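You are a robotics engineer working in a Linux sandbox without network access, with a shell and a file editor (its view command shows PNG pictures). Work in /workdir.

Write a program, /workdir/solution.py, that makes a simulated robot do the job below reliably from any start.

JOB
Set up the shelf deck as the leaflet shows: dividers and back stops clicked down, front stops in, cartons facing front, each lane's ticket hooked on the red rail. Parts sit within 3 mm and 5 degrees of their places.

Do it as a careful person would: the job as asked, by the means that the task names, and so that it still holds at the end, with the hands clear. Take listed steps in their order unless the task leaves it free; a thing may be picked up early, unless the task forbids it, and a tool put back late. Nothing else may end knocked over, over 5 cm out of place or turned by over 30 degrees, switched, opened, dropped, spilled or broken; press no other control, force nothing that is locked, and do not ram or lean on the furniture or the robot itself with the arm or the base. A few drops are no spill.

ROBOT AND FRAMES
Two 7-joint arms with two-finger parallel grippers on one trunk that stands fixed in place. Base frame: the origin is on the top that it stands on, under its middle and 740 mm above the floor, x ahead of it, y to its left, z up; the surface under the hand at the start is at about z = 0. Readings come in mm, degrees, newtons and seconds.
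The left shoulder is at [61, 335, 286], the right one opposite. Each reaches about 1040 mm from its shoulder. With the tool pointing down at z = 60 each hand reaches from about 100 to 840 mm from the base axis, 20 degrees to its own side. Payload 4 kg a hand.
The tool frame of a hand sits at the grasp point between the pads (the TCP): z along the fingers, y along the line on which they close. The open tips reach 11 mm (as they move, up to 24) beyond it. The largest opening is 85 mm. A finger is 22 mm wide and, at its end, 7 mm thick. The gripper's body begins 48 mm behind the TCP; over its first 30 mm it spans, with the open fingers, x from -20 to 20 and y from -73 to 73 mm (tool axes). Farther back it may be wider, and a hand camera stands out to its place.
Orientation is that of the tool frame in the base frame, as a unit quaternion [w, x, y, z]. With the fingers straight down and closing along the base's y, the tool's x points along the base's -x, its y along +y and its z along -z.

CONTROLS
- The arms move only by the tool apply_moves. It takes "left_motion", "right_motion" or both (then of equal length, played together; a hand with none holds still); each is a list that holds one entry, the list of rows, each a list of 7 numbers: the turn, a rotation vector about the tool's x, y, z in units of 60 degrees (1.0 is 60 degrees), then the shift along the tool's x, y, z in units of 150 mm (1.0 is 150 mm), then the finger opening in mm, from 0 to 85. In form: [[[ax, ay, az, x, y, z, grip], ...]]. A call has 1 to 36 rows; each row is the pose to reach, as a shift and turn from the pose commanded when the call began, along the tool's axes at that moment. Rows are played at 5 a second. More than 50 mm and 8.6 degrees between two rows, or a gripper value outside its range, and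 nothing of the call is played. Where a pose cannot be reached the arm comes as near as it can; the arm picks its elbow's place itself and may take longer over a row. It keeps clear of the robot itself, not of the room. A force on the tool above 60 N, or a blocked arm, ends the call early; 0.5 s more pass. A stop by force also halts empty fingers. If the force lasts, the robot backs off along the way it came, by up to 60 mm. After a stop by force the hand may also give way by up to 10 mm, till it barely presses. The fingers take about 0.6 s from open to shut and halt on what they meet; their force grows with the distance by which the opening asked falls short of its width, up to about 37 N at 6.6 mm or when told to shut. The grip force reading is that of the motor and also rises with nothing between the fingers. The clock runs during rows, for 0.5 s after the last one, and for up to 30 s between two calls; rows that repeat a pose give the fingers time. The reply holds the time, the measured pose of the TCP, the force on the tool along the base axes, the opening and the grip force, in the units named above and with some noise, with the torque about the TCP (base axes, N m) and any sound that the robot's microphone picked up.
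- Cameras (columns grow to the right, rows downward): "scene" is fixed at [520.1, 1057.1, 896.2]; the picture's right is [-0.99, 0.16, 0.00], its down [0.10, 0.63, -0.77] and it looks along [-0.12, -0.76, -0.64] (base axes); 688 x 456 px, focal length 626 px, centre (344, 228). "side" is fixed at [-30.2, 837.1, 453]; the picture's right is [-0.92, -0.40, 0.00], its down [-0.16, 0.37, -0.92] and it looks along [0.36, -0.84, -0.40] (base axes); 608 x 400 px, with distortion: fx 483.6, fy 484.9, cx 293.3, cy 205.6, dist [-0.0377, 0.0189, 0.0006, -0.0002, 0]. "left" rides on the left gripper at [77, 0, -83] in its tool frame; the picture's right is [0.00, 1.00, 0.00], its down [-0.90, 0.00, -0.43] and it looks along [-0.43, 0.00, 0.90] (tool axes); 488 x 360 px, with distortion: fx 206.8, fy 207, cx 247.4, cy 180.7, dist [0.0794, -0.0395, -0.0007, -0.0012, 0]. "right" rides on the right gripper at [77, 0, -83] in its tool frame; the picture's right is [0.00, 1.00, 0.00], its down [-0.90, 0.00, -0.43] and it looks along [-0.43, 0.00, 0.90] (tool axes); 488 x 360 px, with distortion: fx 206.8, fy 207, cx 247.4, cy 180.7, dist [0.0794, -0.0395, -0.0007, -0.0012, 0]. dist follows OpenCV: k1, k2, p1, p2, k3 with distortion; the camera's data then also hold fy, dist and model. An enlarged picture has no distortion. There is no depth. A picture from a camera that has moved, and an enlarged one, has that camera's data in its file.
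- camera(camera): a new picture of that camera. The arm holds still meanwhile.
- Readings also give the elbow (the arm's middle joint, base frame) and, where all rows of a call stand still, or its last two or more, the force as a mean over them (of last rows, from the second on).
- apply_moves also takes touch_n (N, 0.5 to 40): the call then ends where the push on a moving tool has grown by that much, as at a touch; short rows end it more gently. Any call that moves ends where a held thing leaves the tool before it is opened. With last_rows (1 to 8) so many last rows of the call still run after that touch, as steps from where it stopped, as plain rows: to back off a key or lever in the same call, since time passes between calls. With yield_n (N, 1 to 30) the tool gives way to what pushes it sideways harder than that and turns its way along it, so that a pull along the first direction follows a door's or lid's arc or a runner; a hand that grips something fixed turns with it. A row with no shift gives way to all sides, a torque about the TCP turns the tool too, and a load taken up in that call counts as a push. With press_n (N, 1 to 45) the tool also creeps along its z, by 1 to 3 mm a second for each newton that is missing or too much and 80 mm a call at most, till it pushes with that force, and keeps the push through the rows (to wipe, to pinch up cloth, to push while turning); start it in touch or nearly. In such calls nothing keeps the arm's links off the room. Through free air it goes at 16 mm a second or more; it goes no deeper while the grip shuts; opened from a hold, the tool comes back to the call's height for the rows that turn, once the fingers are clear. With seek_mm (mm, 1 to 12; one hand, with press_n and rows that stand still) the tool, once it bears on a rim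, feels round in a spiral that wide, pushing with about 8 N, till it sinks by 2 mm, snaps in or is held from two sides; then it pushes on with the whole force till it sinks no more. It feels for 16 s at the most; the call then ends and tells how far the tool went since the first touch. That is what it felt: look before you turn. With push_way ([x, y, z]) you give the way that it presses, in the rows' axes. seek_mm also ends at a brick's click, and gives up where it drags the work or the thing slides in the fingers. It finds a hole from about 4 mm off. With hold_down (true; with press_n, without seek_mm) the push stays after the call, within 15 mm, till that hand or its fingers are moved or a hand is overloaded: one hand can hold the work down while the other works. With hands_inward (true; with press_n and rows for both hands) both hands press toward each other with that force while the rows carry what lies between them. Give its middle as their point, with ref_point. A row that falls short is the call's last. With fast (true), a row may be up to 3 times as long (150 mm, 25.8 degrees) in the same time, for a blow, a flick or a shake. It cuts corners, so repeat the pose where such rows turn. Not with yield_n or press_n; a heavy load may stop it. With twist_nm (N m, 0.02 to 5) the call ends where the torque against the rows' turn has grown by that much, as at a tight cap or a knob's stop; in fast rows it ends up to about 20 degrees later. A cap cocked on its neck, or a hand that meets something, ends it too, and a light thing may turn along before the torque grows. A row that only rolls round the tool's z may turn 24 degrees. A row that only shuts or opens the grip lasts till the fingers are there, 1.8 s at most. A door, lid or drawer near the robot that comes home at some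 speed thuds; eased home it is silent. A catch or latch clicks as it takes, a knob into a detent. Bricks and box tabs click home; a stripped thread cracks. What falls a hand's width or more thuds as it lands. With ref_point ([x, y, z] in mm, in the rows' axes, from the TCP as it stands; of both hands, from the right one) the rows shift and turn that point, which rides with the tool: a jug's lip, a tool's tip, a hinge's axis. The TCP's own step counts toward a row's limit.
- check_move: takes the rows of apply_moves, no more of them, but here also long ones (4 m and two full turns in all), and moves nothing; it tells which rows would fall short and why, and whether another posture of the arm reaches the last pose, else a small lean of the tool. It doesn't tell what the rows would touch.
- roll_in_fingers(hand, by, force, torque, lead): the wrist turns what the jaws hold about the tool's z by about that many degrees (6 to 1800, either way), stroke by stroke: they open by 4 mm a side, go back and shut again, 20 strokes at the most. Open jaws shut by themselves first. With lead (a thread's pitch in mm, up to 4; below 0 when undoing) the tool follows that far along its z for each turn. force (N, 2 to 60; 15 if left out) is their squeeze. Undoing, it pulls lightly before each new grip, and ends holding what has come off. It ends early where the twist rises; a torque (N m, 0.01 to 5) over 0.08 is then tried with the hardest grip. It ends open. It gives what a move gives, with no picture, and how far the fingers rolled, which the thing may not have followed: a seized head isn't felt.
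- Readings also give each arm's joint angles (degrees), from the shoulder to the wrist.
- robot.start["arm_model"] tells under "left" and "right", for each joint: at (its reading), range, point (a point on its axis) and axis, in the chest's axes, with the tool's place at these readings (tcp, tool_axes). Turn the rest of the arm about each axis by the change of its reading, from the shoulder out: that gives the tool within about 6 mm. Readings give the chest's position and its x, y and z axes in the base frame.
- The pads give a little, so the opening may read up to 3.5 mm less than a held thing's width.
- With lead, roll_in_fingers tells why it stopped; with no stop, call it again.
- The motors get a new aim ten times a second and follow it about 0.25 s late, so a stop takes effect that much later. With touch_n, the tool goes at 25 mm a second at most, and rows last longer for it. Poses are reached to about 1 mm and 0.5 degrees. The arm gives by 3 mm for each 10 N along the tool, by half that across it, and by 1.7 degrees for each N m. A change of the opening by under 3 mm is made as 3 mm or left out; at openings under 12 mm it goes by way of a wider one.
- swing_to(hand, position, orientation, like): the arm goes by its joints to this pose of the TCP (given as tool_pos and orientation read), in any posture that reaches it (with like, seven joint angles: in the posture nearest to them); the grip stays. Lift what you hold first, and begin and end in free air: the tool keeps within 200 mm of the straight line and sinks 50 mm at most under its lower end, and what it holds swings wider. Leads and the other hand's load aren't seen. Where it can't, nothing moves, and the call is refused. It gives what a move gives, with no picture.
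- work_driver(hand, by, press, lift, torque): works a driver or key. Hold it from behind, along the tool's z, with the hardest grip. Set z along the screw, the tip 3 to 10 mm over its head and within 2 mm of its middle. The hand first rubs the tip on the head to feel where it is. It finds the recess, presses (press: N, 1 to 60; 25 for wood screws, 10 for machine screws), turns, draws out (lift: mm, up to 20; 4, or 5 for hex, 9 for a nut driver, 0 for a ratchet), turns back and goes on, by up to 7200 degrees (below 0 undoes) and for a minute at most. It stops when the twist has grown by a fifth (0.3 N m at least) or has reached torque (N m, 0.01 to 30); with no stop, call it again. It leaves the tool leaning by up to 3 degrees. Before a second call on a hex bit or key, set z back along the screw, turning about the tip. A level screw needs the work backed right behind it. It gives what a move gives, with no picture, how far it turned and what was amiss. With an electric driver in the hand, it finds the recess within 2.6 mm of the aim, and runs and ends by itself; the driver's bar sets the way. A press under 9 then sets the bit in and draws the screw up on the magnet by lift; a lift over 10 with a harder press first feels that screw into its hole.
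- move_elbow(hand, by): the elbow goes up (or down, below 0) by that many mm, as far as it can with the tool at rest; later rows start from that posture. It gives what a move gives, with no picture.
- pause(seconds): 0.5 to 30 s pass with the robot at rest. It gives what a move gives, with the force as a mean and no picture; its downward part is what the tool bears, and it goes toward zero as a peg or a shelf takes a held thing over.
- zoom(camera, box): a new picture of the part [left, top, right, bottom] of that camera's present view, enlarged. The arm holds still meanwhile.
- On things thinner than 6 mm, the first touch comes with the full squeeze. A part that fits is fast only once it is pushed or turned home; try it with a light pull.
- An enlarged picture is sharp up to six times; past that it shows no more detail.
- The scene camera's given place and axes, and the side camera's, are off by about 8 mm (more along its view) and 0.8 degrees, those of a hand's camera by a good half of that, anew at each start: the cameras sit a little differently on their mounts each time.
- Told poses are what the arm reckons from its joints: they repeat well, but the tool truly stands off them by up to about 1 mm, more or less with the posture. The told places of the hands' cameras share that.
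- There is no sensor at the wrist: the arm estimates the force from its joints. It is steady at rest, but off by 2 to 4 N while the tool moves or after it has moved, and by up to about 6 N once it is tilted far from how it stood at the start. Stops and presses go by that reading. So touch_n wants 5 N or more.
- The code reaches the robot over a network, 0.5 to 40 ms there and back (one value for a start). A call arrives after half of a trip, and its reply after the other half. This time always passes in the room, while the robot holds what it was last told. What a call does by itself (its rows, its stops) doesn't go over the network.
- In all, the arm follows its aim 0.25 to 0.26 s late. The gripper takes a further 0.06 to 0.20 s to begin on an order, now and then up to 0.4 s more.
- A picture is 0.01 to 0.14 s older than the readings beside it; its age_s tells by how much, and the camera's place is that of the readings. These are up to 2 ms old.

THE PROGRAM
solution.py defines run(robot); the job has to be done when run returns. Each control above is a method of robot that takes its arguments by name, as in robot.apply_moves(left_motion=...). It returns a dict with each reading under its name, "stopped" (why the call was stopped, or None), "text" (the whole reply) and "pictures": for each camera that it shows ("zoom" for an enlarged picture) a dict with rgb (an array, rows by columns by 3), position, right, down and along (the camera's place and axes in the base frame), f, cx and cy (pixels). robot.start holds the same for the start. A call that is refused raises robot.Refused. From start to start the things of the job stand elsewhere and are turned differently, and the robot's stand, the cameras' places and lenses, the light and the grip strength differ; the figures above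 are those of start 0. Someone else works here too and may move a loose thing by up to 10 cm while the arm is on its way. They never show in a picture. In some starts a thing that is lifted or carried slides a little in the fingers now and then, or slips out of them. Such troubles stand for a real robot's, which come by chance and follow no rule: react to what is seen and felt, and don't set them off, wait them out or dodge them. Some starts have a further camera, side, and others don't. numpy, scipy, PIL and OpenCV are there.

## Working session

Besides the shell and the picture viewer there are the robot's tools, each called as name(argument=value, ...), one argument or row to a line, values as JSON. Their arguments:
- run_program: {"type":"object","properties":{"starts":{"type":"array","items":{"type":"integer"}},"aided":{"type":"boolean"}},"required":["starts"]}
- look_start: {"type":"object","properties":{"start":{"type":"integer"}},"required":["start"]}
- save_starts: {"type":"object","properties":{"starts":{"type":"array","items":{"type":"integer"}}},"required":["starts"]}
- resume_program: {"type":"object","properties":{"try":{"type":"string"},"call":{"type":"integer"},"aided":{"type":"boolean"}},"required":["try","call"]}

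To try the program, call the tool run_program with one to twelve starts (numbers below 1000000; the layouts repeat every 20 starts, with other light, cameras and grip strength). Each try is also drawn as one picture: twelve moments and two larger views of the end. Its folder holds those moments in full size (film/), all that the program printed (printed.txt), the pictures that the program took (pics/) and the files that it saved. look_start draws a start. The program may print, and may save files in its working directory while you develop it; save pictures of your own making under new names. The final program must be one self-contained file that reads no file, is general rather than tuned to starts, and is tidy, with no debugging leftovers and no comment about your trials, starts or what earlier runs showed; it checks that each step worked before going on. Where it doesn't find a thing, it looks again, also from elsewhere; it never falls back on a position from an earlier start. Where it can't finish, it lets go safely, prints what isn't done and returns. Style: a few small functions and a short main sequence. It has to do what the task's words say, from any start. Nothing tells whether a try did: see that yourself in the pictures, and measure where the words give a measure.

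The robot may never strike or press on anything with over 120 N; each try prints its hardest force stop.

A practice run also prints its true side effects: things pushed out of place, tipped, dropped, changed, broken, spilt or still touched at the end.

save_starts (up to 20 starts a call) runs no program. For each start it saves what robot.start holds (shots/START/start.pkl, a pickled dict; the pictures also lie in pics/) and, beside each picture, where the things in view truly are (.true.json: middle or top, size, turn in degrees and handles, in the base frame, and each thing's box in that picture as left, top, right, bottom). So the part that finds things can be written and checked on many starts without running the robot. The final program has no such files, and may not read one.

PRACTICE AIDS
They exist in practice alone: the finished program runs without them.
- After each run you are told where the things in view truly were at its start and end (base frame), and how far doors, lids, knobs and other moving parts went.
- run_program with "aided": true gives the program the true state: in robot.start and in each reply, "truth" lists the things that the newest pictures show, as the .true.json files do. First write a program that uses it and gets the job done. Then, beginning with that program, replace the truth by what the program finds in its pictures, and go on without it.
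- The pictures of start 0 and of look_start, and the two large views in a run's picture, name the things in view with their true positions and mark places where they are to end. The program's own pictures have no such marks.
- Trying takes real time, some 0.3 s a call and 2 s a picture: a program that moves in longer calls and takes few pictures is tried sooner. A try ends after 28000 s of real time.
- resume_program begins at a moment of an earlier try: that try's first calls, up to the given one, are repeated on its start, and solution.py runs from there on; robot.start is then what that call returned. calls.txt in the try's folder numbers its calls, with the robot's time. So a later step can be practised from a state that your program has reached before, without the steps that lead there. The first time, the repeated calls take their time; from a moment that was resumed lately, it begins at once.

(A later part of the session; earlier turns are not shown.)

run_program(
  starts=[0,1,13,14,15,16,18,19,5,6,10,17],
)

```text
start 0: the program crashed; ended at 1891 s after 1393 calls; force stops 0; side effects: si pink1 broken; si ticket1 is still touched; picture: runs/017_start0/film.png
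truly, at the start (base frame, mm): front stop middle [304.0, -169.0, 28.0], turned -76.0 degrees; serum carton middle [538.0, -181.0, 50.0], turned -91.0 degrees; serum carton middle [613.0, -150.0, 50.0], turned -68.0 degrees; price ticket middle [199.0, -210.0, 39.0], turned -103.0 degrees; front stop middle [323.0, -244.0, 28.0], turned -76.0 degrees; serum carton middle [431.0, -123.0, 50.0], turned -97.0 degrees; serum carton middle [561.0, -275.0, 50.0], turned -96.0 degrees; price ticket middle [181.0, -286.0, 39.0], turned -103.0 degrees; front stop middle [343.0, -320.0, 28.0], turned -76.0 degrees; serum carton middle [415.0, -251.0, 50.0], turned -73.0 degrees; serum carton middle [498.0, -48.0, 50.0], turned -72.0 degrees; price ticket middle [217.0, -134.0, 39.0], turned -103.0 degrees; lane divider middle [229.0, 238.0, 29.0], turned -106.0 degrees; lane divider middle [223.0, 304.0, 29.0], turned -94.0 degrees; lane divider middle [310.0, 345.0, 29.0], turned -90.0 degrees; lane divider middle [267.0, 406.0, 29.0], turned -107.0 degrees
truly, at the end (base frame, mm): front stop middle [304.0, -169.0, 28.0], turned -75.0 degrees; serum carton middle [346.0, 135.0, 84.0], turned -90.0 degrees; serum carton middle [397.0, 76.0, 118.0], turned 34.0 degrees; price ticket middle [268.0, 134.0, 43.0], turned -89.0 degrees; front stop middle [304.0, -110.0, 23.0], turned 68.0 degrees; serum carton middle [311.0, 70.0, 84.0], turned -90.0 degrees; serum carton middle [347.0, 70.0, 84.0], turned -90.0 degrees; price ticket middle [302.0, 703.0, 316.0], turned 135.0 degrees; front stop middle [290.0, 70.0, 45.0], turned 90.0 degrees; serum carton middle [347.0, 7.0, 84.0], turned -90.0 degrees; serum carton middle [311.0, 5.0, 84.0], turned -89.0 degrees; price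 ticket middle [327.0, -657.0, 34.0], turned -52.0 degrees; lane divider middle [353.0, -26.0, 63.0], turned -90.0 degrees; lane divider middle [353.0, 38.0, 63.0], turned -90.0 degrees; lane divider middle [353.0, 166.0, 63.0], turned -90.0 degrees; lane divider middle [353.0, 102.0, 63.0], turned -90.0 degrees
Traceback (most recent call last):
  File "solution.py", line 1497, in run
    install(scene, kind, colour, place)
    ~~~~~~~^^^^^^^^^^^^^^^^^^^^^^^^^^^^
  File "solution.py", line 1614, in install
    _install(scene, kind, colour, place)
    ~~~~~~~~^^^^^^^^^^^^^^^^^^^^^^^^^^^^
  File "solution.py", line 1480, in install
    bring(scene, kind, colour, place)
    ~~~~~^^^^^^^^^^^^^^^^^^^^^^^^^^^^
  File "solution.py", line 1464, in bring
    put(scene, arm, goal)
    ~~~^^^^^^^^^^^^^^^^^^
  File "solution.py", line 1371, in put
    travel(scene, arm, way()[0])
    ~~~~~~^^^^^^^^^^^^^^^^^^^^^^
  File "solution.py", line 850, in travel
    park(scene, hindrance)
    ~~~~^^^^^^^^^^^^^^^^^^
  File "solution.py", line 841, in park
    arm.swing_to_rest()
    ~~~~~~~~~~~~~~~~~^^
  File "solution.py", line 730, in swing_to_rest
    self.read(self.robot.swing_to(hand=self.name, position=self.rest[:3, 3].tolist(), orientation=turn.tolist(), like=ELBOW_UP))
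              ~~~~~~~~~~~~~~~~~~~^^^^^^^^^^^^^^^^^^^^^^^^^^^^^^^^^^^^^^^^^^^^^^^^^^^^^^^^^^^^^^^^^^^^^^^^^^^^^^^^^^^^^^^^^^^^^^
  File "solution.py", line 1549, in call
    reply = getattr(self.robot, name)(**arguments)
Refused: it found no way there; nothing moved

start 1: the program crashed; ended at 580 s after 518 calls; force stops 0; side effects: si back1 is still touched; picture: runs/017_start1/film.png
truly, at the start (base frame, mm): front stop middle [225.0, -63.0, 28.0], turned -58.0 degrees; serum carton middle [406.0, -242.0, 50.0], turned -102.0 degrees; serum carton middle [566.0, -106.0, 50.0], turned -111.0 degrees; price ticket middle [131.0, -68.0, 39.0], turned -89.0 degrees; front stop middle [266.0, -129.0, 28.0], turned -58.0 degrees; serum carton middle [413.0, 6.0, 50.0], turned -93.0 degrees; serum carton middle [470.0, -204.0, 50.0], turned -68.0 degrees; price ticket middle [133.0, -146.0, 39.0], turned -89.0 degrees; front stop middle [307.0, -195.0, 28.0], turned -58.0 degrees; serum carton middle [406.0, -80.0, 50.0], turned -73.0 degrees; serum carton middle [485.0, 11.0, 50.0], turned -91.0 degrees; price ticket middle [129.0, 10.0, 39.0], turned -89.0 degrees; lane divider middle [274.0, 327.0, 29.0], turned -81.0 degrees; lane divider middle [258.0, 391.0, 29.0], turned -93.0 degrees; lane divider middle [304.0, 448.0, 29.0], turned -99.0 degrees; lane divider middle [300.0, 517.0, 29.0], turned -84.0 degrees
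truly, at the end (base frame, mm): front stop middle [225.0, -63.0, 28.0], turned -58.0 degrees; serum carton middle [406.0, -242.0, 50.0], turned -102.0 degrees; serum carton middle [566.0, -106.0, 50.0], turned -111.0 degrees; price ticket middle [131.0, -68.0, 39.0], turned -89.0 degrees; front stop middle [266.0, -129.0, 28.0], turned -58.0 degrees; serum carton middle [413.0, 6.0, 50.0], turned -93.0 degrees; serum carton middle [470.0, -204.0, 50.0], turned -68.0 degrees; price ticket middle [133.0, -146.0, 39.0], turned -89.0 degrees; front stop middle [307.0, -195.0, 28.0], turned -58.0 degrees; serum carton middle [406.0, -80.0, 50.0], turned -73.0 degrees; serum carton middle [485.0, 11.0, 50.0], turned -91.0 degrees; price ticket middle [129.0, 10.0, 39.0], turned -89.0 degrees; lane divider middle [353.0, 138.0, 63.0], turned -90.0 degrees; lane divider middle [353.0, 74.0, 63.0], turned -90.0 degrees; lane divider middle [353.0, 202.0, 63.0], turned -90.0 degrees; lane divider middle [310.0, 521.0, 5.0], turned 107.0 degrees
Traceback (most recent call last):
  File "solution.py", line 1497, in run
    install(scene, kind, colour, place)
    ~~~~~~~^^^^^^^^^^^^^^^^^^^^^^^^^^^^
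  File "solution.py", line 1614, in install
    _install(scene, kind, colour, place)
    ~~~~~~~~^^^^^^^^^^^^^^^^^^^^^^^^^^^^
  File "solution.py", line 1480, in install
    bring(scene, kind, colour, place)
    ~~~~~^^^^^^^^^^^^^^^^^^^^^^^^^^^^
  File "solution.py", line 1459, in bring
    arm, goal = take(scene, parts, places)
                ~~~~^^^^^^^^^^^^^^^^^^^^^^
  File "solution.py", line 1438, in take
    hand_over(scene, arm, final_grasp)
    ~~~~~~~~~^^^^^^^^^^^^^^^^^^^^^^^^^
  File "solution.py", line 1331, in hand_over
    taker.play(taker.line(taker.tool, tool @ pose(z=-70)) * 2 + taker.line(tool @ pose(z=-70), tool, 15))
    ~~~~~~~~~~^^^^^^^^^^^^^^^^^^^^^^^^^^^^^^^^^^^^^^^^^^^^^^^^^^^^^^^^^^^^^^^^^^^^^^^^^^^^^^^^^^^^^^^^^^^
  File "solution.py", line 1604, in _dropping
    return _play(self, poses, **options)
  File "solution.py", line 701, in play
    reply = self.read(self.robot.apply_moves(**self.motion(rows + rows[-1:]), **options))
                      ~~~~~~~~~~~~~~~~~~~~~~^^^^^^^^^^^^^^^^^^^^^^^^^^^^^^^^^^^^^^^^^^^^
  File "solution.py", line 1549, in call
    reply = getattr(self.robot, name)(**arguments)
Refused: row 5 steps farther than a row can; nothing moved

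start 13: the program crashed; ended at 1517 s after 1252 calls; force stops 0; side effects: si ticket2 is still touched; picture: runs/017_start13/film.png
truly, at the start (base frame, mm): front stop middle [313.0, -142.0, 28.0], turned -88.0 degrees; serum carton middle [411.0, -324.0, 50.0], turned -120.0 degrees; serum carton middle [577.0, -177.0, 50.0], turned -71.0 degrees; price ticket middle [215.0, -216.0, 39.0], turned -94.0 degrees; front stop middle [316.0, -220.0, 28.0], turned -88.0 degrees; serum carton middle [428.0, -96.0, 50.0], turned -95.0 degrees; serum carton middle [494.0, -211.0, 50.0], turned -80.0 degrees; price ticket middle [208.0, -293.0, 39.0], turned -94.0 degrees; front stop middle [319.0, -298.0, 28.0], turned -88.0 degrees; serum carton middle [391.0, -186.0, 50.0], turned -94.0 degrees; serum carton middle [485.0, -115.0, 50.0], turned -89.0 degrees; price ticket middle [221.0, -138.0, 39.0], turned -94.0 degrees; lane divider middle [215.0, 247.0, 29.0], turned -79.0 degrees; lane divider middle [333.0, 313.0, 29.0], turned -89.0 degrees; lane divider middle [285.0, 359.0, 29.0], turned -89.0 degrees; lane divider middle [298.0, 409.0, 29.0], turned -84.0 degrees
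truly, at the end (base frame, mm): front stop middle [291.0, 134.0, 45.0], turned -90.0 degrees; serum carton middle [347.0, 134.0, 84.0], turned -90.0 degrees; serum carton middle [311.0, 133.0, 84.0], turned -90.0 degrees; price ticket middle [214.0, -216.0, 39.0], turned -94.0 degrees; front stop middle [291.0, 71.0, 45.0], turned -90.0 degrees; serum carton middle [347.0, 70.0, 84.0], turned -90.0 degrees; serum carton middle [311.0, 70.0, 84.0], turned -90.0 degrees; price ticket middle [208.0, -293.0, 39.0], turned -94.0 degrees; front stop middle [291.0, 6.0, 45.0], turned 90.0 degrees; serum carton middle [346.0, 7.0, 84.0], turned -90.0 degrees; serum carton middle [311.0, 6.0, 84.0], turned -91.0 degrees; price ticket middle [305.0, -704.0, 316.0], turned 45.0 degrees; lane divider middle [353.0, -26.0, 63.0], turned -90.0 degrees; lane divider middle [353.0, 102.0, 63.0], turned -90.0 degrees; lane divider middle [353.0, 38.0, 63.0], turned -90.0 degrees; lane divider middle [353.0, 166.0, 63.0], turned -90.0 degrees
Traceback (most recent call last):
  File "solution.py", line 1614, in install
    _install(scene, kind, colour, place)
    ~~~~~~~~^^^^^^^^^^^^^^^^^^^^^^^^^^^^
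  File "solution.py", line 1480, in install
    bring(scene, kind, colour, place)
    ~~~~~^^^^^^^^^^^^^^^^^^^^^^^^^^^^
  File "solution.py", line 1464, in bring
    put(scene, arm, goal)
    ~~~^^^^^^^^^^^^^^^^^^
  File "solution.py", line 1380, in put
    push_home(arm, scene.deck.pose @ place)
    ~~~~~~~~~^^^^^^^^^^^^^^^^^^^^^^^^^^^^^^
  File "solution.py", line 1354, in push_home
    raise Failed(f"the {kind.name} does not go in")
<run_path>.Failed: the ticket does not go in

During handling of the above exception, another exception occurred:

Traceback (most recent call last):
  File "solution.py", line 1497, in run
    install(scene, kind, colour, place)
    ~~~~~~~^^^^^^^^^^^^^^^^^^^^^^^^^^^^
  File "solution.py", line 1622, in install
    park(scene, arm)
    ~~~~^^^^^^^^^^^^
  File "solution.py", line 841, in park
    arm.swing_to_rest()
    ~~~~~~~~~~~~~~~~~^^
  File "solution.py", line 730, in swing_to_rest
    self.read(self.robot.swing_to(hand=self.name, position=self.rest[:3, 3].tolist(), orientation=turn.tolist(), like=ELBOW_UP))
              ~~~~~~~~~~~~~~~~~~~^^^^^^^^^^^^^^^^^^^^^^^^^^^^^^^^^^^^^^^^^^^^^^^^^^^^^^^^^^^^^^^^^^^^^^^^^^^^^^^^^^^^^^^^^^^^^^
  File "solution.py", line 1549, in call
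    reply = getattr(self.robot, name)(**arguments)
Refused: it found no way there; nothing moved

start 14: the program ran to its end; ended at 1272 s after 1194 calls; force stops 0; side effects: none; picture: runs/017_start14/film.png
truly, at the start (base frame, mm): front stop middle [201.0, -33.0, 28.0], turned -87.0 degrees; serum carton middle [369.0, -193.0, 50.0], turned -88.0 degrees; serum carton middle [493.0, 2.0, 50.0], turned -93.0 degrees; price ticket middle [113.0, -95.0, 39.0], turned -86.0 degrees; front stop middle [204.0, -111.0, 28.0], turned -87.0 degrees; serum carton middle [290.0, -6.0, 50.0], turned -106.0 degrees; serum carton middle [521.0, -156.0, 50.0], turned -90.0 degrees; price ticket middle [118.0, -173.0, 39.0], turned -86.0 degrees; front stop middle [208.0, -188.0, 28.0], turned -87.0 degrees; serum carton middle [274.0, -84.0, 50.0], turned -76.0 degrees; serum carton middle [350.0, -90.0, 50.0], turned -67.0 degrees; price ticket middle [107.0, -18.0, 39.0], turned -86.0 degrees; lane divider middle [241.0, 336.0, 29.0], turned -84.0 degrees; lane divider middle [283.0, 401.0, 29.0], turned -83.0 degrees; lane divider middle [252.0, 450.0, 29.0], turned -89.0 degrees; lane divider middle [229.0, 532.0, 29.0], turned -84.0 degrees
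truly, at the end (base frame, mm): front stop middle [241.0, 234.0, 45.0], turned -90.0 degrees; serum carton middle [297.0, 235.0, 84.0], turned -90.0 degrees; serum carton middle [262.0, 233.0, 84.0], turned -90.0 degrees; price ticket middle [113.0, -102.0, 39.0], turned -87.0 degrees; front stop middle [241.0, 106.0, 45.0], turned -90.0 degrees; serum carton middle [298.0, 170.0, 84.0], turned -90.0 degrees; serum carton middle [263.0, 170.0, 84.0], turned -90.0 degrees; price ticket middle [291.0, -681.0, 34.0], turned 33.0 degrees; front stop middle [241.0, 170.0, 45.0], turned -90.0 degrees; serum carton middle [299.0, 105.0, 84.0], turned -91.0 degrees; serum carton middle [264.0, 106.0, 84.0], turned -91.0 degrees; price ticket middle [107.0, -20.0, 39.0], turned -86.0 degrees; lane divider middle [303.0, 74.0, 63.0], turned -90.0 degrees; lane divider middle [303.0, 202.0, 63.0], turned -90.0 degrees; lane divider middle [303.0, 138.0, 63.0], turned -90.0 degrees; lane divider middle [303.0, 266.0, 63.0], turned -90.0 degrees

start 15: the program crashed; ended at 1180 s after 912 calls; force stops 0; side effects: si ticket0 is still touched; picture: runs/017_start15/film.png
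truly, at the start (base frame, mm): front stop middle [279.0, -37.0, 28.0], turned -96.0 degrees; serum carton middle [358.0, -206.0, 50.0], turned -96.0 degrees; serum carton middle [574.0, -107.0, 50.0], turned -127.0 degrees; price ticket middle [141.0, 13.0, 39.0], turned -121.0 degrees; front stop middle [271.0, -115.0, 28.0], turned -96.0 degrees; serum carton middle [349.0, -36.0, 50.0], turned -76.0 degrees; serum carton middle [489.0, -177.0, 50.0], turned -91.0 degrees; price ticket middle [100.0, -54.0, 39.0], turned -121.0 degrees; front stop middle [262.0, -193.0, 28.0], turned -96.0 degrees; serum carton middle [419.0, -34.0, 50.0], turned -60.0 degrees; serum carton middle [505.0, -61.0, 50.0], turned -103.0 degrees; price ticket middle [181.0, 80.0, 39.0], turned -121.0 degrees; lane divider middle [242.0, 322.0, 29.0], turned -95.0 degrees; lane divider middle [330.0, 373.0, 29.0], turned -93.0 degrees; lane divider middle [171.0, 440.0, 29.0], turned -97.0 degrees; lane divider middle [265.0, 518.0, 29.0], turned -76.0 degrees
truly, at the end (base frame, mm): front stop middle [291.0, 170.0, 45.0], turned -90.0 degrees; serum carton middle [347.0, 232.0, 84.0], turned -90.0 degrees; serum carton middle [311.0, 233.0, 84.0], turned -90.0 degrees; price ticket middle [300.0, 700.0, 320.0], turned 45.0 degrees; front stop middle [291.0, 234.0, 45.0], turned -90.0 degrees; serum carton middle [346.0, 169.0, 84.0], turned -90.0 degrees; serum carton middle [310.0, 171.0, 84.0], turned -92.0 degrees; price ticket middle [101.0, -54.0, 39.0], turned -121.0 degrees; front stop middle [291.0, 106.0, 45.0], turned 90.0 degrees; serum carton middle [348.0, 105.0, 84.0], turned -90.0 degrees; serum carton middle [312.0, 105.0, 84.0], turned -90.0 degrees; price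 ticket middle [182.0, 79.0, 39.0], turned -121.0 degrees; lane divider middle [353.0, 266.0, 63.0], turned -90.0 degrees; lane divider middle [330.0, 373.0, 29.0], turned -93.0 degrees; lane divider middle [353.0, 202.0, 63.0], turned -90.0 degrees; lane divider middle [295.0, 388.0, 29.0], turned -91.0 degrees
Traceback (most recent call last):
  File "solution.py", line 1614, in install
    _install(scene, kind, colour, place)
    ~~~~~~~~^^^^^^^^^^^^^^^^^^^^^^^^^^^^
  File "solution.py", line 1477, in install
    find_again(scene, scene.lost[0])
    ~~~~~~~~~~^^^^^^^^^^^^^^^^^^^^^^
  File "solution.py", line 1067, in find_again
    found, = find(scene, thing.kind, thing.colour, 1, views[1::2] if thing.kind is FRONT_STOPS else views[::2], surroundings(thing.middle, 160), rests)
             ~~~~^^^^^^^^^^^^^^^^^^^^^^^^^^^^^^^^^^^^^^^^^^^^^^^^^^^^^^^^^^^^^^^^^^^^^^^^^^^^^^^^^^^^^^^^^^^^^^^^^^^^^^^^^^^^^^^^^^^^^^^^^^^^^^^^^^^^^^
  File "solution.py", line 976, in find
    raise Failed(f"a {kind.name} is not in sight")
<run_path>.Failed: a ticket is not in sight

During handling of the above exception, another exception occurred:

Traceback (most recent call last):
  File "solution.py", line 1497, in run
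    install(scene, kind, colour, place)
    ~~~~~~~^^^^^^^^^^^^^^^^^^^^^^^^^^^^
  File "solution.py", line 1620, in install
    scene.things.remove(arm.load)
    ~~~~~~~~~~~~~~~~~~~^^^^^^^^^^
ValueError: list.remove(x): x not in list

start 16: the program ran to its end; ended at 1252 s after 947 calls; force stops 0; side effects: none; picture: runs/017_start16/film.png
truly, at the start (base frame, mm): front stop middle [299.0, -119.0, 28.0], turned -91.0 degrees; serum carton middle [372.0, -328.0, 50.0], turned -120.0 degrees; serum carton middle [563.0, -206.0, 50.0], turned -61.0 degrees; price ticket middle [188.0, -197.0, 39.0], turned -66.0 degrees; front stop middle [298.0, -197.0, 28.0], turned -91.0 degrees; serum carton middle [396.0, -99.0, 50.0], turned -104.0 degrees; serum carton middle [596.0, -285.0, 50.0], turned -94.0 degrees; price ticket middle [220.0, -268.0, 39.0], turned -66.0 degrees; front stop middle [298.0, -275.0, 28.0], turned -91.0 degrees; serum carton middle [489.0, -213.0, 50.0], turned -77.0 degrees; serum carton middle [402.0, -185.0, 50.0], turned -74.0 degrees; price ticket middle [157.0, -125.0, 39.0], turned -66.0 degrees; lane divider middle [325.0, 237.0, 29.0], turned -112.0 degrees; lane divider middle [339.0, 310.0, 29.0], turned -90.0 degrees; lane divider middle [276.0, 356.0, 29.0], turned -97.0 degrees; lane divider middle [309.0, 436.0, 29.0], turned -69.0 degrees
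truly, at the end (base frame, mm): front stop middle [291.0, 70.0, 51.0], turned 90.0 degrees; serum carton middle [347.0, 134.0, 84.0], turned -90.0 degrees; serum carton middle [311.0, 136.0, 84.0], turned -89.0 degrees; price ticket middle [188.0, -197.0, 39.0], turned -66.0 degrees; front stop middle [291.0, 134.0, 45.0], turned -90.0 degrees; serum carton middle [346.0, 70.0, 84.0], turned -90.0 degrees; serum carton middle [311.0, 57.0, 150.0], turned -91.0 degrees; price ticket middle [220.0, -268.0, 39.0], turned -66.0 degrees; front stop middle [290.0, -724.0, 13.0], turned 127.0 degrees; serum carton middle [348.0, 6.0, 84.0], turned -90.0 degrees; serum carton middle [312.0, 4.0, 84.0], turned -91.0 degrees; price ticket middle [157.0, -125.0, 39.0], turned -66.0 degrees; lane divider middle [353.0, -26.0, 63.0], turned -90.0 degrees; lane divider middle [353.0, 102.0, 63.0], turned -90.0 degrees; lane divider middle [353.0, 38.0, 63.0], turned -90.0 degrees; lane divider middle [353.0, 166.0, 63.0], turned -90.0 degrees
Not done: the right arm was held up

start 18: the program crashed; ended at 445 s after 339 calls; force stops 0; side effects: si back0 is still touched; picture: runs/017_start18/film.png
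truly, at the start (base frame, mm): front stop middle [290.0, -120.0, 28.0], turned -109.0 degrees; serum carton middle [379.0, -290.0, 50.0], turned -99.0 degrees; serum carton middle [531.0, -88.0, 50.0], turned -127.0 degrees; price ticket middle [116.0, -54.0, 39.0], turned -84.0 degrees; front stop middle [264.0, -194.0, 28.0], turned -109.0 degrees; serum carton middle [371.0, -62.0, 50.0], turned -79.0 degrees; serum carton middle [429.0, -211.0, 50.0], turned -116.0 degrees; price ticket middle [124.0, -131.0, 39.0], turned -84.0 degrees; front stop middle [239.0, -268.0, 28.0], turned -109.0 degrees; serum carton middle [365.0, -161.0, 50.0], turned -86.0 degrees; serum carton middle [539.0, 3.0, 50.0], turned -92.0 degrees; price ticket middle [107.0, 24.0, 39.0], turned -84.0 degrees; lane divider middle [203.0, 273.0, 29.0], turned -86.0 degrees; lane divider middle [268.0, 345.0, 29.0], turned -95.0 degrees; lane divider middle [221.0, 391.0, 29.0], turned -83.0 degrees; lane divider middle [245.0, 455.0, 29.0], turned -109.0 degrees
truly, at the end (base frame, mm): front stop middle [290.0, -120.0, 28.0], turned -109.0 degrees; serum carton middle [379.0, -290.0, 50.0], turned -99.0 degrees; serum carton middle [531.0, -88.0, 50.0], turned -127.0 degrees; price ticket middle [116.0, -54.0, 39.0], turned -84.0 degrees; front stop middle [264.0, -194.0, 28.0], turned -109.0 degrees; serum carton middle [371.0, -62.0, 50.0], turned -79.0 degrees; serum carton middle [429.0, -211.0, 50.0], turned -116.0 degrees; price ticket middle [124.0, -131.0, 39.0], turned -84.0 degrees; front stop middle [239.0, -268.0, 28.0], turned -109.0 degrees; serum carton middle [365.0, -161.0, 50.0], turned -86.0 degrees; serum carton middle [539.0, 3.0, 50.0], turned -92.0 degrees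; price ticket middle [107.0, 24.0, 39.0], turned -84.0 degrees; lane divider middle [303.0, 24.0, 63.0], turned -90.0 degrees; lane divider middle [303.0, 216.0, 63.0], turned -90.0 degrees; lane divider middle [303.0, 88.0, 63.0], turned -90.0 degrees; lane divider middle [303.0, 152.0, 63.0], turned -90.0 degrees
^^^
  File "solution.py", line 1459, in bring
    arm, goal = take(scene, parts, places)
                ~~~~^^^^^^^^^^^^^^^^^^^^^^
  File "solution.py", line 1438, in take
    hand_over(scene, arm, final_grasp)
    ~~~~~~~~~^^^^^^^^^^^^^^^^^^^^^^^^^
  File "solution.py", line 1325, in hand_over
    travel(scene, giver, meeting(scene, giver, giver.grasp, grasp)[1] @ giver.grasp.pose)
    ~~~~~~^^^^^^^^^^^^^^^^^^^^^^^^^^^^^^^^^^^^^^^^^^^^^^^^^^^^^^^^^^^^^^^^^^^^^^^^^^^^^^^
  File "solution.py", line 850, in travel
    park(scene, hindrance)
    ~~~~^^^^^^^^^^^^^^^^^^
  File "solution.py", line 841, in park
    arm.swing_to_rest()
    ~~~~~~~~~~~~~~~~~^^
  File "solution.py", line 728, in swing_to_rest
    self.move(raised(self.tool, self.rest[2, 3] - self.tool[2, 3]))
    ~~~~~~~~~^^^^^^^^^^^^^^^^^^^^^^^^^^^^^^^^^^^^^^^^^^^^^^^^^^^^^^
  File "solution.py", line 714, in move
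    return self.play(self.line(self.tool, target, step), **options)
           ~~~~~~~~~^^^^^^^^^^^^^^^^^^^^^^^^^^^^^^^^^^^^^^^^^^^^^^^
  File "solution.py", line 1604, in _dropping
    return _play(self, poses, **options)
  File "solution.py", line 710, in play
    raise Failed(f"the {self.name} arm was held up")
<run_path>.Failed: the right arm was held up

During handling of the above exception, another exception occurred:

Traceback (most recent call last):
  File "solution.py", line 1497, in run
    install(scene, kind, colour, place)
    ~~~~~~~^^^^^^^^^^^^^^^^^^^^^^^^^^^^
  File "solution.py", line 1622, in install
    park(scene, arm)
    ~~~~^^^^^^^^^^^^
  File "solution.py", line 841, in park
    arm.swing_to_rest()
    ~~~~~~~~~~~~~~~~~^^
  File "solution.py", line 730, in swing_to_rest
    self.read(self.robot.swing_to(hand=self.name, position=self.rest[:3, 3].tolist(), orientation=turn.tolist(), like=ELBOW_UP))
              ~~~~~~~~~~~~~~~~~~~^^^^^^^^^^^^^^^^^^^^^^^^^^^^^^^^^^^^^^^^^^^^^^^^^^^^^^^^^^^^^^^^^^^^^^^^^^^^^^^^^^^^^^^^^^^^^^
  File "solution.py", line 1549, in call
    reply = getattr(self.robot, name)(**arguments)
Refused: it found no way there; nothing moved

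start 19: the program ran to its end; ended at 1053 s after 852 calls; force stops 0; side effects: none; picture: runs/017_start19/film.png
truly, at the start (base frame, mm): front stop middle [295.0, -105.0, 28.0], turned -88.0 degrees; serum carton middle [433.0, -292.0, 50.0], turned -90.0 degrees; serum carton middle [490.0, -195.0, 50.0], turned -117.0 degrees; price ticket middle [225.0, -230.0, 39.0], turned -92.0 degrees; front stop middle [298.0, -183.0, 28.0], turned -88.0 degrees; serum carton middle [498.0, -26.0, 50.0], turned -99.0 degrees; serum carton middle [559.0, -277.0, 50.0], turned -101.0 degrees; price ticket middle [222.0, -308.0, 39.0], turned -92.0 degrees; front stop middle [301.0, -261.0, 28.0], turned -88.0 degrees; serum carton middle [412.0, -194.0, 50.0], turned -71.0 degrees; serum carton middle [482.0, -114.0, 50.0], turned -98.0 degrees; price ticket middle [228.0, -152.0, 39.0], turned -92.0 degrees; lane divider middle [305.0, 218.0, 29.0], turned -93.0 degrees; lane divider middle [245.0, 291.0, 29.0], turned -88.0 degrees; lane divider middle [282.0, 357.0, 29.0], turned -86.0 degrees; lane divider middle [334.0, 421.0, 29.0], turned -67.0 degrees
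truly, at the end (base frame, mm): front stop middle [291.0, 134.0, 45.0], turned -90.0 degrees; serum carton middle [347.0, 133.0, 84.0], turned -90.0 degrees; serum carton middle [312.0, 135.0, 84.0], turned -90.0 degrees; price ticket middle [269.0, 133.0, 43.0], turned -90.0 degrees; front stop middle [291.0, 71.0, 45.0], turned -90.0 degrees; serum carton middle [346.0, 69.0, 84.0], turned -90.0 degrees; serum carton middle [310.0, 70.0, 84.0], turned -91.0 degrees; price ticket middle [269.0, 70.0, 43.0], turned -90.0 degrees; front stop middle [291.0, 7.0, 45.0], turned -90.0 degrees; serum carton middle [347.0, 5.0, 84.0], turned -90.0 degrees; serum carton middle [312.0, 5.0, 84.0], turned -90.0 degrees; price ticket middle [269.0, 6.0, 43.0], turned -90.0 degrees; lane divider middle [353.0, 166.0, 63.0], turned -90.0 degrees; lane divider middle [353.0, 102.0, 63.0], turned -90.0 degrees; lane divider middle [353.0, 38.0, 63.0], turned -90.0 degrees; lane divider middle [353.0, -26.0, 63.0], turned 90.0 degrees

start 5: the program ran to its end; ended at 1628 s after 1334 calls; force stops 0; side effects: none; picture: runs/017_start5/film.png
truly, at the start (base frame, mm): front stop middle [330.0, -177.0, 28.0], turned -97.0 degrees; serum carton middle [396.0, -342.0, 50.0], turned -95.0 degrees; serum carton middle [586.0, -186.0, 50.0], turned -66.0 degrees; price ticket middle [178.0, -130.0, 39.0], turned -70.0 degrees; front stop middle [320.0, -255.0, 28.0], turned -97.0 degrees; serum carton middle [424.0, -105.0, 50.0], turned -67.0 degrees; serum carton middle [472.0, -249.0, 50.0], turned -118.0 degrees; price ticket middle [205.0, -203.0, 39.0], turned -70.0 degrees; front stop middle [311.0, -332.0, 28.0], turned -97.0 degrees; serum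 carton middle [396.0, -211.0, 50.0], turned -81.0 degrees; serum carton middle [493.0, -37.0, 50.0], turned -94.0 degrees; price ticket middle [151.0, -57.0, 39.0], turned -70.0 degrees; lane divider middle [233.0, 235.0, 29.0], turned -104.0 degrees; lane divider middle [272.0, 306.0, 29.0], turned -89.0 degrees; lane divider middle [330.0, 347.0, 29.0], turned -90.0 degrees; lane divider middle [196.0, 386.0, 29.0], turned -89.0 degrees
truly, at the end (base frame, mm): front stop middle [291.0, 71.0, 45.0], turned -90.0 degrees; serum carton middle [311.0, 135.0, 84.0], turned -90.0 degrees; serum carton middle [347.0, 135.0, 84.0], turned -90.0 degrees; price ticket middle [269.0, 135.0, 43.0], turned -90.0 degrees; front stop middle [265.0, 10.0, 23.0], turned -90.0 degrees; serum carton middle [311.0, 69.0, 84.0], turned -90.0 degrees; serum carton middle [346.0, 70.0, 84.0], turned -90.0 degrees; price ticket middle [228.0, 14.0, 4.0], turned -97.0 degrees; front stop middle [291.0, 134.0, 45.0], turned -90.0 degrees; serum carton middle [161.0, -767.0, 17.0], turned 7.0 degrees; serum carton middle [347.0, 7.0, 84.0], turned -90.0 degrees; price ticket middle [259.0, 4.0, 19.0], turned -88.0 degrees; lane divider middle [353.0, 166.0, 63.0], turned -90.0 degrees; lane divider middle [353.0, 38.0, 63.0], turned -90.0 degrees; lane divider middle [315.0, 340.0, 5.0], turned 87.0 degrees; lane divider middle [168.0, 403.0, 5.0], turned 122.0 degrees

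start 6: the program ran to its end; ended at 1396 s after 1092 calls; force stops 0; side effects: none; picture: runs/017_start6/film.png
truly, at the start (base frame, mm): front stop middle [332.0, -26.0, 28.0], turned -91.0 degrees; serum carton middle [404.0, -199.0, 50.0], turned -125.0 degrees; serum carton middle [483.0, -116.0, 50.0], turned -87.0 degrees; price ticket middle [148.0, -75.0, 39.0], turned -61.0 degrees; front stop middle [330.0, -104.0, 28.0], turned -91.0 degrees; serum carton middle [483.0, 101.0, 50.0], turned -87.0 degrees; serum carton middle [561.0, -208.0, 50.0], turned -93.0 degrees; price ticket middle [186.0, -143.0, 39.0], turned -61.0 degrees; front stop middle [329.0, -182.0, 28.0], turned -91.0 degrees; serum carton middle [398.0, -12.0, 50.0], turned -114.0 degrees; serum carton middle [488.0, -25.0, 50.0], turned -104.0 degrees; price ticket middle [111.0, -6.0, 39.0], turned -61.0 degrees; lane divider middle [295.0, 325.0, 29.0], turned -89.0 degrees; lane divider middle [339.0, 363.0, 29.0], turned -90.0 degrees; lane divider middle [322.0, 432.0, 29.0], turned -91.0 degrees; lane divider middle [289.0, 512.0, 29.0], turned -113.0 degrees
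truly, at the end (base frame, mm): front stop middle [291.0, 107.0, 45.0], turned -90.0 degrees; serum carton middle [348.0, 235.0, 84.0], turned -90.0 degrees; serum carton middle [313.0, 234.0, 84.0], turned -90.0 degrees; price ticket middle [269.0, 234.0, 43.0], turned -90.0 degrees; front stop middle [332.0, -105.0, 28.0], turned -89.0 degrees; serum carton middle [346.0, 169.0, 84.0], turned -90.0 degrees; serum carton middle [312.0, 169.0, 84.0], turned -89.0 degrees; price ticket middle [269.0, 170.0, 43.0], turned -90.0 degrees; front stop middle [291.0, 234.0, 45.0], turned 90.0 degrees; serum carton middle [311.0, 106.0, 84.0], turned -90.0 degrees; serum carton middle [347.0, 107.0, 84.0], turned -90.0 degrees; price ticket middle [269.0, 106.0, 43.0], turned -90.0 degrees; lane divider middle [281.0, 311.0, 5.0], turned 94.0 degrees; lane divider middle [344.0, 385.0, 5.0], turned 90.0 degrees; lane divider middle [353.0, 138.0, 63.0], turned 90.0 degrees; lane divider middle [353.0, 266.0, 63.0], turned -90.0 degrees

start 10: the program ran to its end; ended at 1188 s after 986 calls; force stops 0; side effects: none; picture: runs/017_start10/film.png
truly, at the start (base frame, mm): front stop middle [316.0, -137.0, 28.0], turned -80.0 degrees; serum carton middle [405.0, -314.0, 50.0], turned -96.0 degrees; serum carton middle [495.0, -206.0, 50.0], turned -100.0 degrees; price ticket middle [187.0, -224.0, 39.0], turned -71.0 degrees; front stop middle [329.0, -214.0, 28.0], turned -80.0 degrees; serum carton middle [411.0, -121.0, 50.0], turned -106.0 degrees; serum carton middle [531.0, -302.0, 50.0], turned -93.0 degrees; price ticket middle [212.0, -298.0, 39.0], turned -71.0 degrees; front stop middle [342.0, -291.0, 28.0], turned -80.0 degrees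; serum carton middle [417.0, -207.0, 50.0], turned -102.0 degrees; serum carton middle [489.0, -5.0, 50.0], turned -99.0 degrees; price ticket middle [162.0, -150.0, 39.0], turned -71.0 degrees; lane divider middle [223.0, 222.0, 29.0], turned -101.0 degrees; lane divider middle [244.0, 284.0, 29.0], turned -93.0 degrees; lane divider middle [333.0, 326.0, 29.0], turned -90.0 degrees; lane divider middle [317.0, 434.0, 29.0], turned -64.0 degrees
truly, at the end (base frame, mm): front stop middle [291.0, 134.0, 45.0], turned -90.0 degrees; serum carton middle [347.0, 133.0, 84.0], turned -90.0 degrees; serum carton middle [312.0, 134.0, 84.0], turned -90.0 degrees; price ticket middle [268.0, 136.0, 43.0], turned -90.0 degrees; front stop middle [291.0, 6.0, 45.0], turned -90.0 degrees; serum carton middle [347.0, 69.0, 84.0], turned -90.0 degrees; serum carton middle [311.0, 70.0, 84.0], turned -88.0 degrees; price ticket middle [269.0, 71.0, 43.0], turned -90.0 degrees; front stop middle [291.0, 71.0, 45.0], turned -90.0 degrees; serum carton middle [347.0, 6.0, 84.0], turned -90.0 degrees; serum carton middle [312.0, 6.0, 84.0], turned -90.0 degrees; price ticket middle [216.0, -35.0, 4.0], turned 6.0 degrees; lane divider middle [353.0, 38.0, 63.0], turned -90.0 degrees; lane divider middle [353.0, -26.0, 63.0], turned -90.0 degrees; lane divider middle [353.0, 102.0, 63.0], turned -90.0 degrees; lane divider middle [353.0, 166.0, 63.0], turned -90.0 degrees

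start 17: the program ran to its end; ended at 1803 s after 1503 calls; force stops 3, the hardest at 83 N; side effects: none; picture: runs/017_start17/film.png
truly, at the start (base frame, mm): front stop middle [295.0, -151.0, 28.0], turned -96.0 degrees; serum carton middle [406.0, -329.0, 50.0], turned -78.0 degrees; serum carton middle [554.0, -177.0, 50.0], turned -91.0 degrees; price ticket middle [153.0, -145.0, 39.0], turned -119.0 degrees; front stop middle [287.0, -229.0, 28.0], turned -96.0 degrees; serum carton middle [401.0, -116.0, 50.0], turned -119.0 degrees; serum carton middle [495.0, -313.0, 50.0], turned -84.0 degrees; price ticket middle [116.0, -214.0, 39.0], turned -119.0 degrees; front stop middle [278.0, -306.0, 28.0], turned -96.0 degrees; serum carton middle [419.0, -247.0, 50.0], turned -104.0 degrees; serum carton middle [479.0, -140.0, 50.0], turned -56.0 degrees; price ticket middle [190.0, -77.0, 39.0], turned -119.0 degrees; lane divider middle [343.0, 253.0, 29.0], turned -96.0 degrees; lane divider middle [296.0, 307.0, 29.0], turned -89.0 degrees; lane divider middle [293.0, 349.0, 29.0], turned -86.0 degrees; lane divider middle [273.0, 402.0, 29.0], turned -85.0 degrees
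truly, at the end (base frame, mm): front stop middle [292.0, 134.0, 45.0], turned -90.0 degrees; serum carton middle [424.0, -407.0, 28.0], turned -88.0 degrees; serum carton middle [347.0, 134.0, 84.0], turned -90.0 degrees; price ticket middle [3.0, -882.0, 4.0], turned 134.0 degrees; front stop middle [285.0, -222.0, 34.0], turned -110.0 degrees; serum carton middle [346.0, 70.0, 84.0], turned -90.0 degrees; serum carton middle [310.0, 71.0, 84.0], turned -90.0 degrees; price ticket middle [86.0, -256.0, 29.0], turned -118.0 degrees; front stop middle [291.0, 6.0, 45.0], turned -90.0 degrees; serum carton middle [312.0, 6.0, 84.0], turned -90.0 degrees; serum carton middle [348.0, 6.0, 84.0], turned -90.0 degrees; price ticket middle [191.0, -74.0, 39.0], turned -121.0 degrees; lane divider middle [353.0, 166.0, 63.0], turned -90.0 degrees; lane divider middle [353.0, 102.0, 63.0], turned -90.0 degrees; lane divider middle [353.0, 38.0, 63.0], turned -90.0 degrees; lane divider middle [353.0, -26.0, 63.0], turned -90.0 degrees
```

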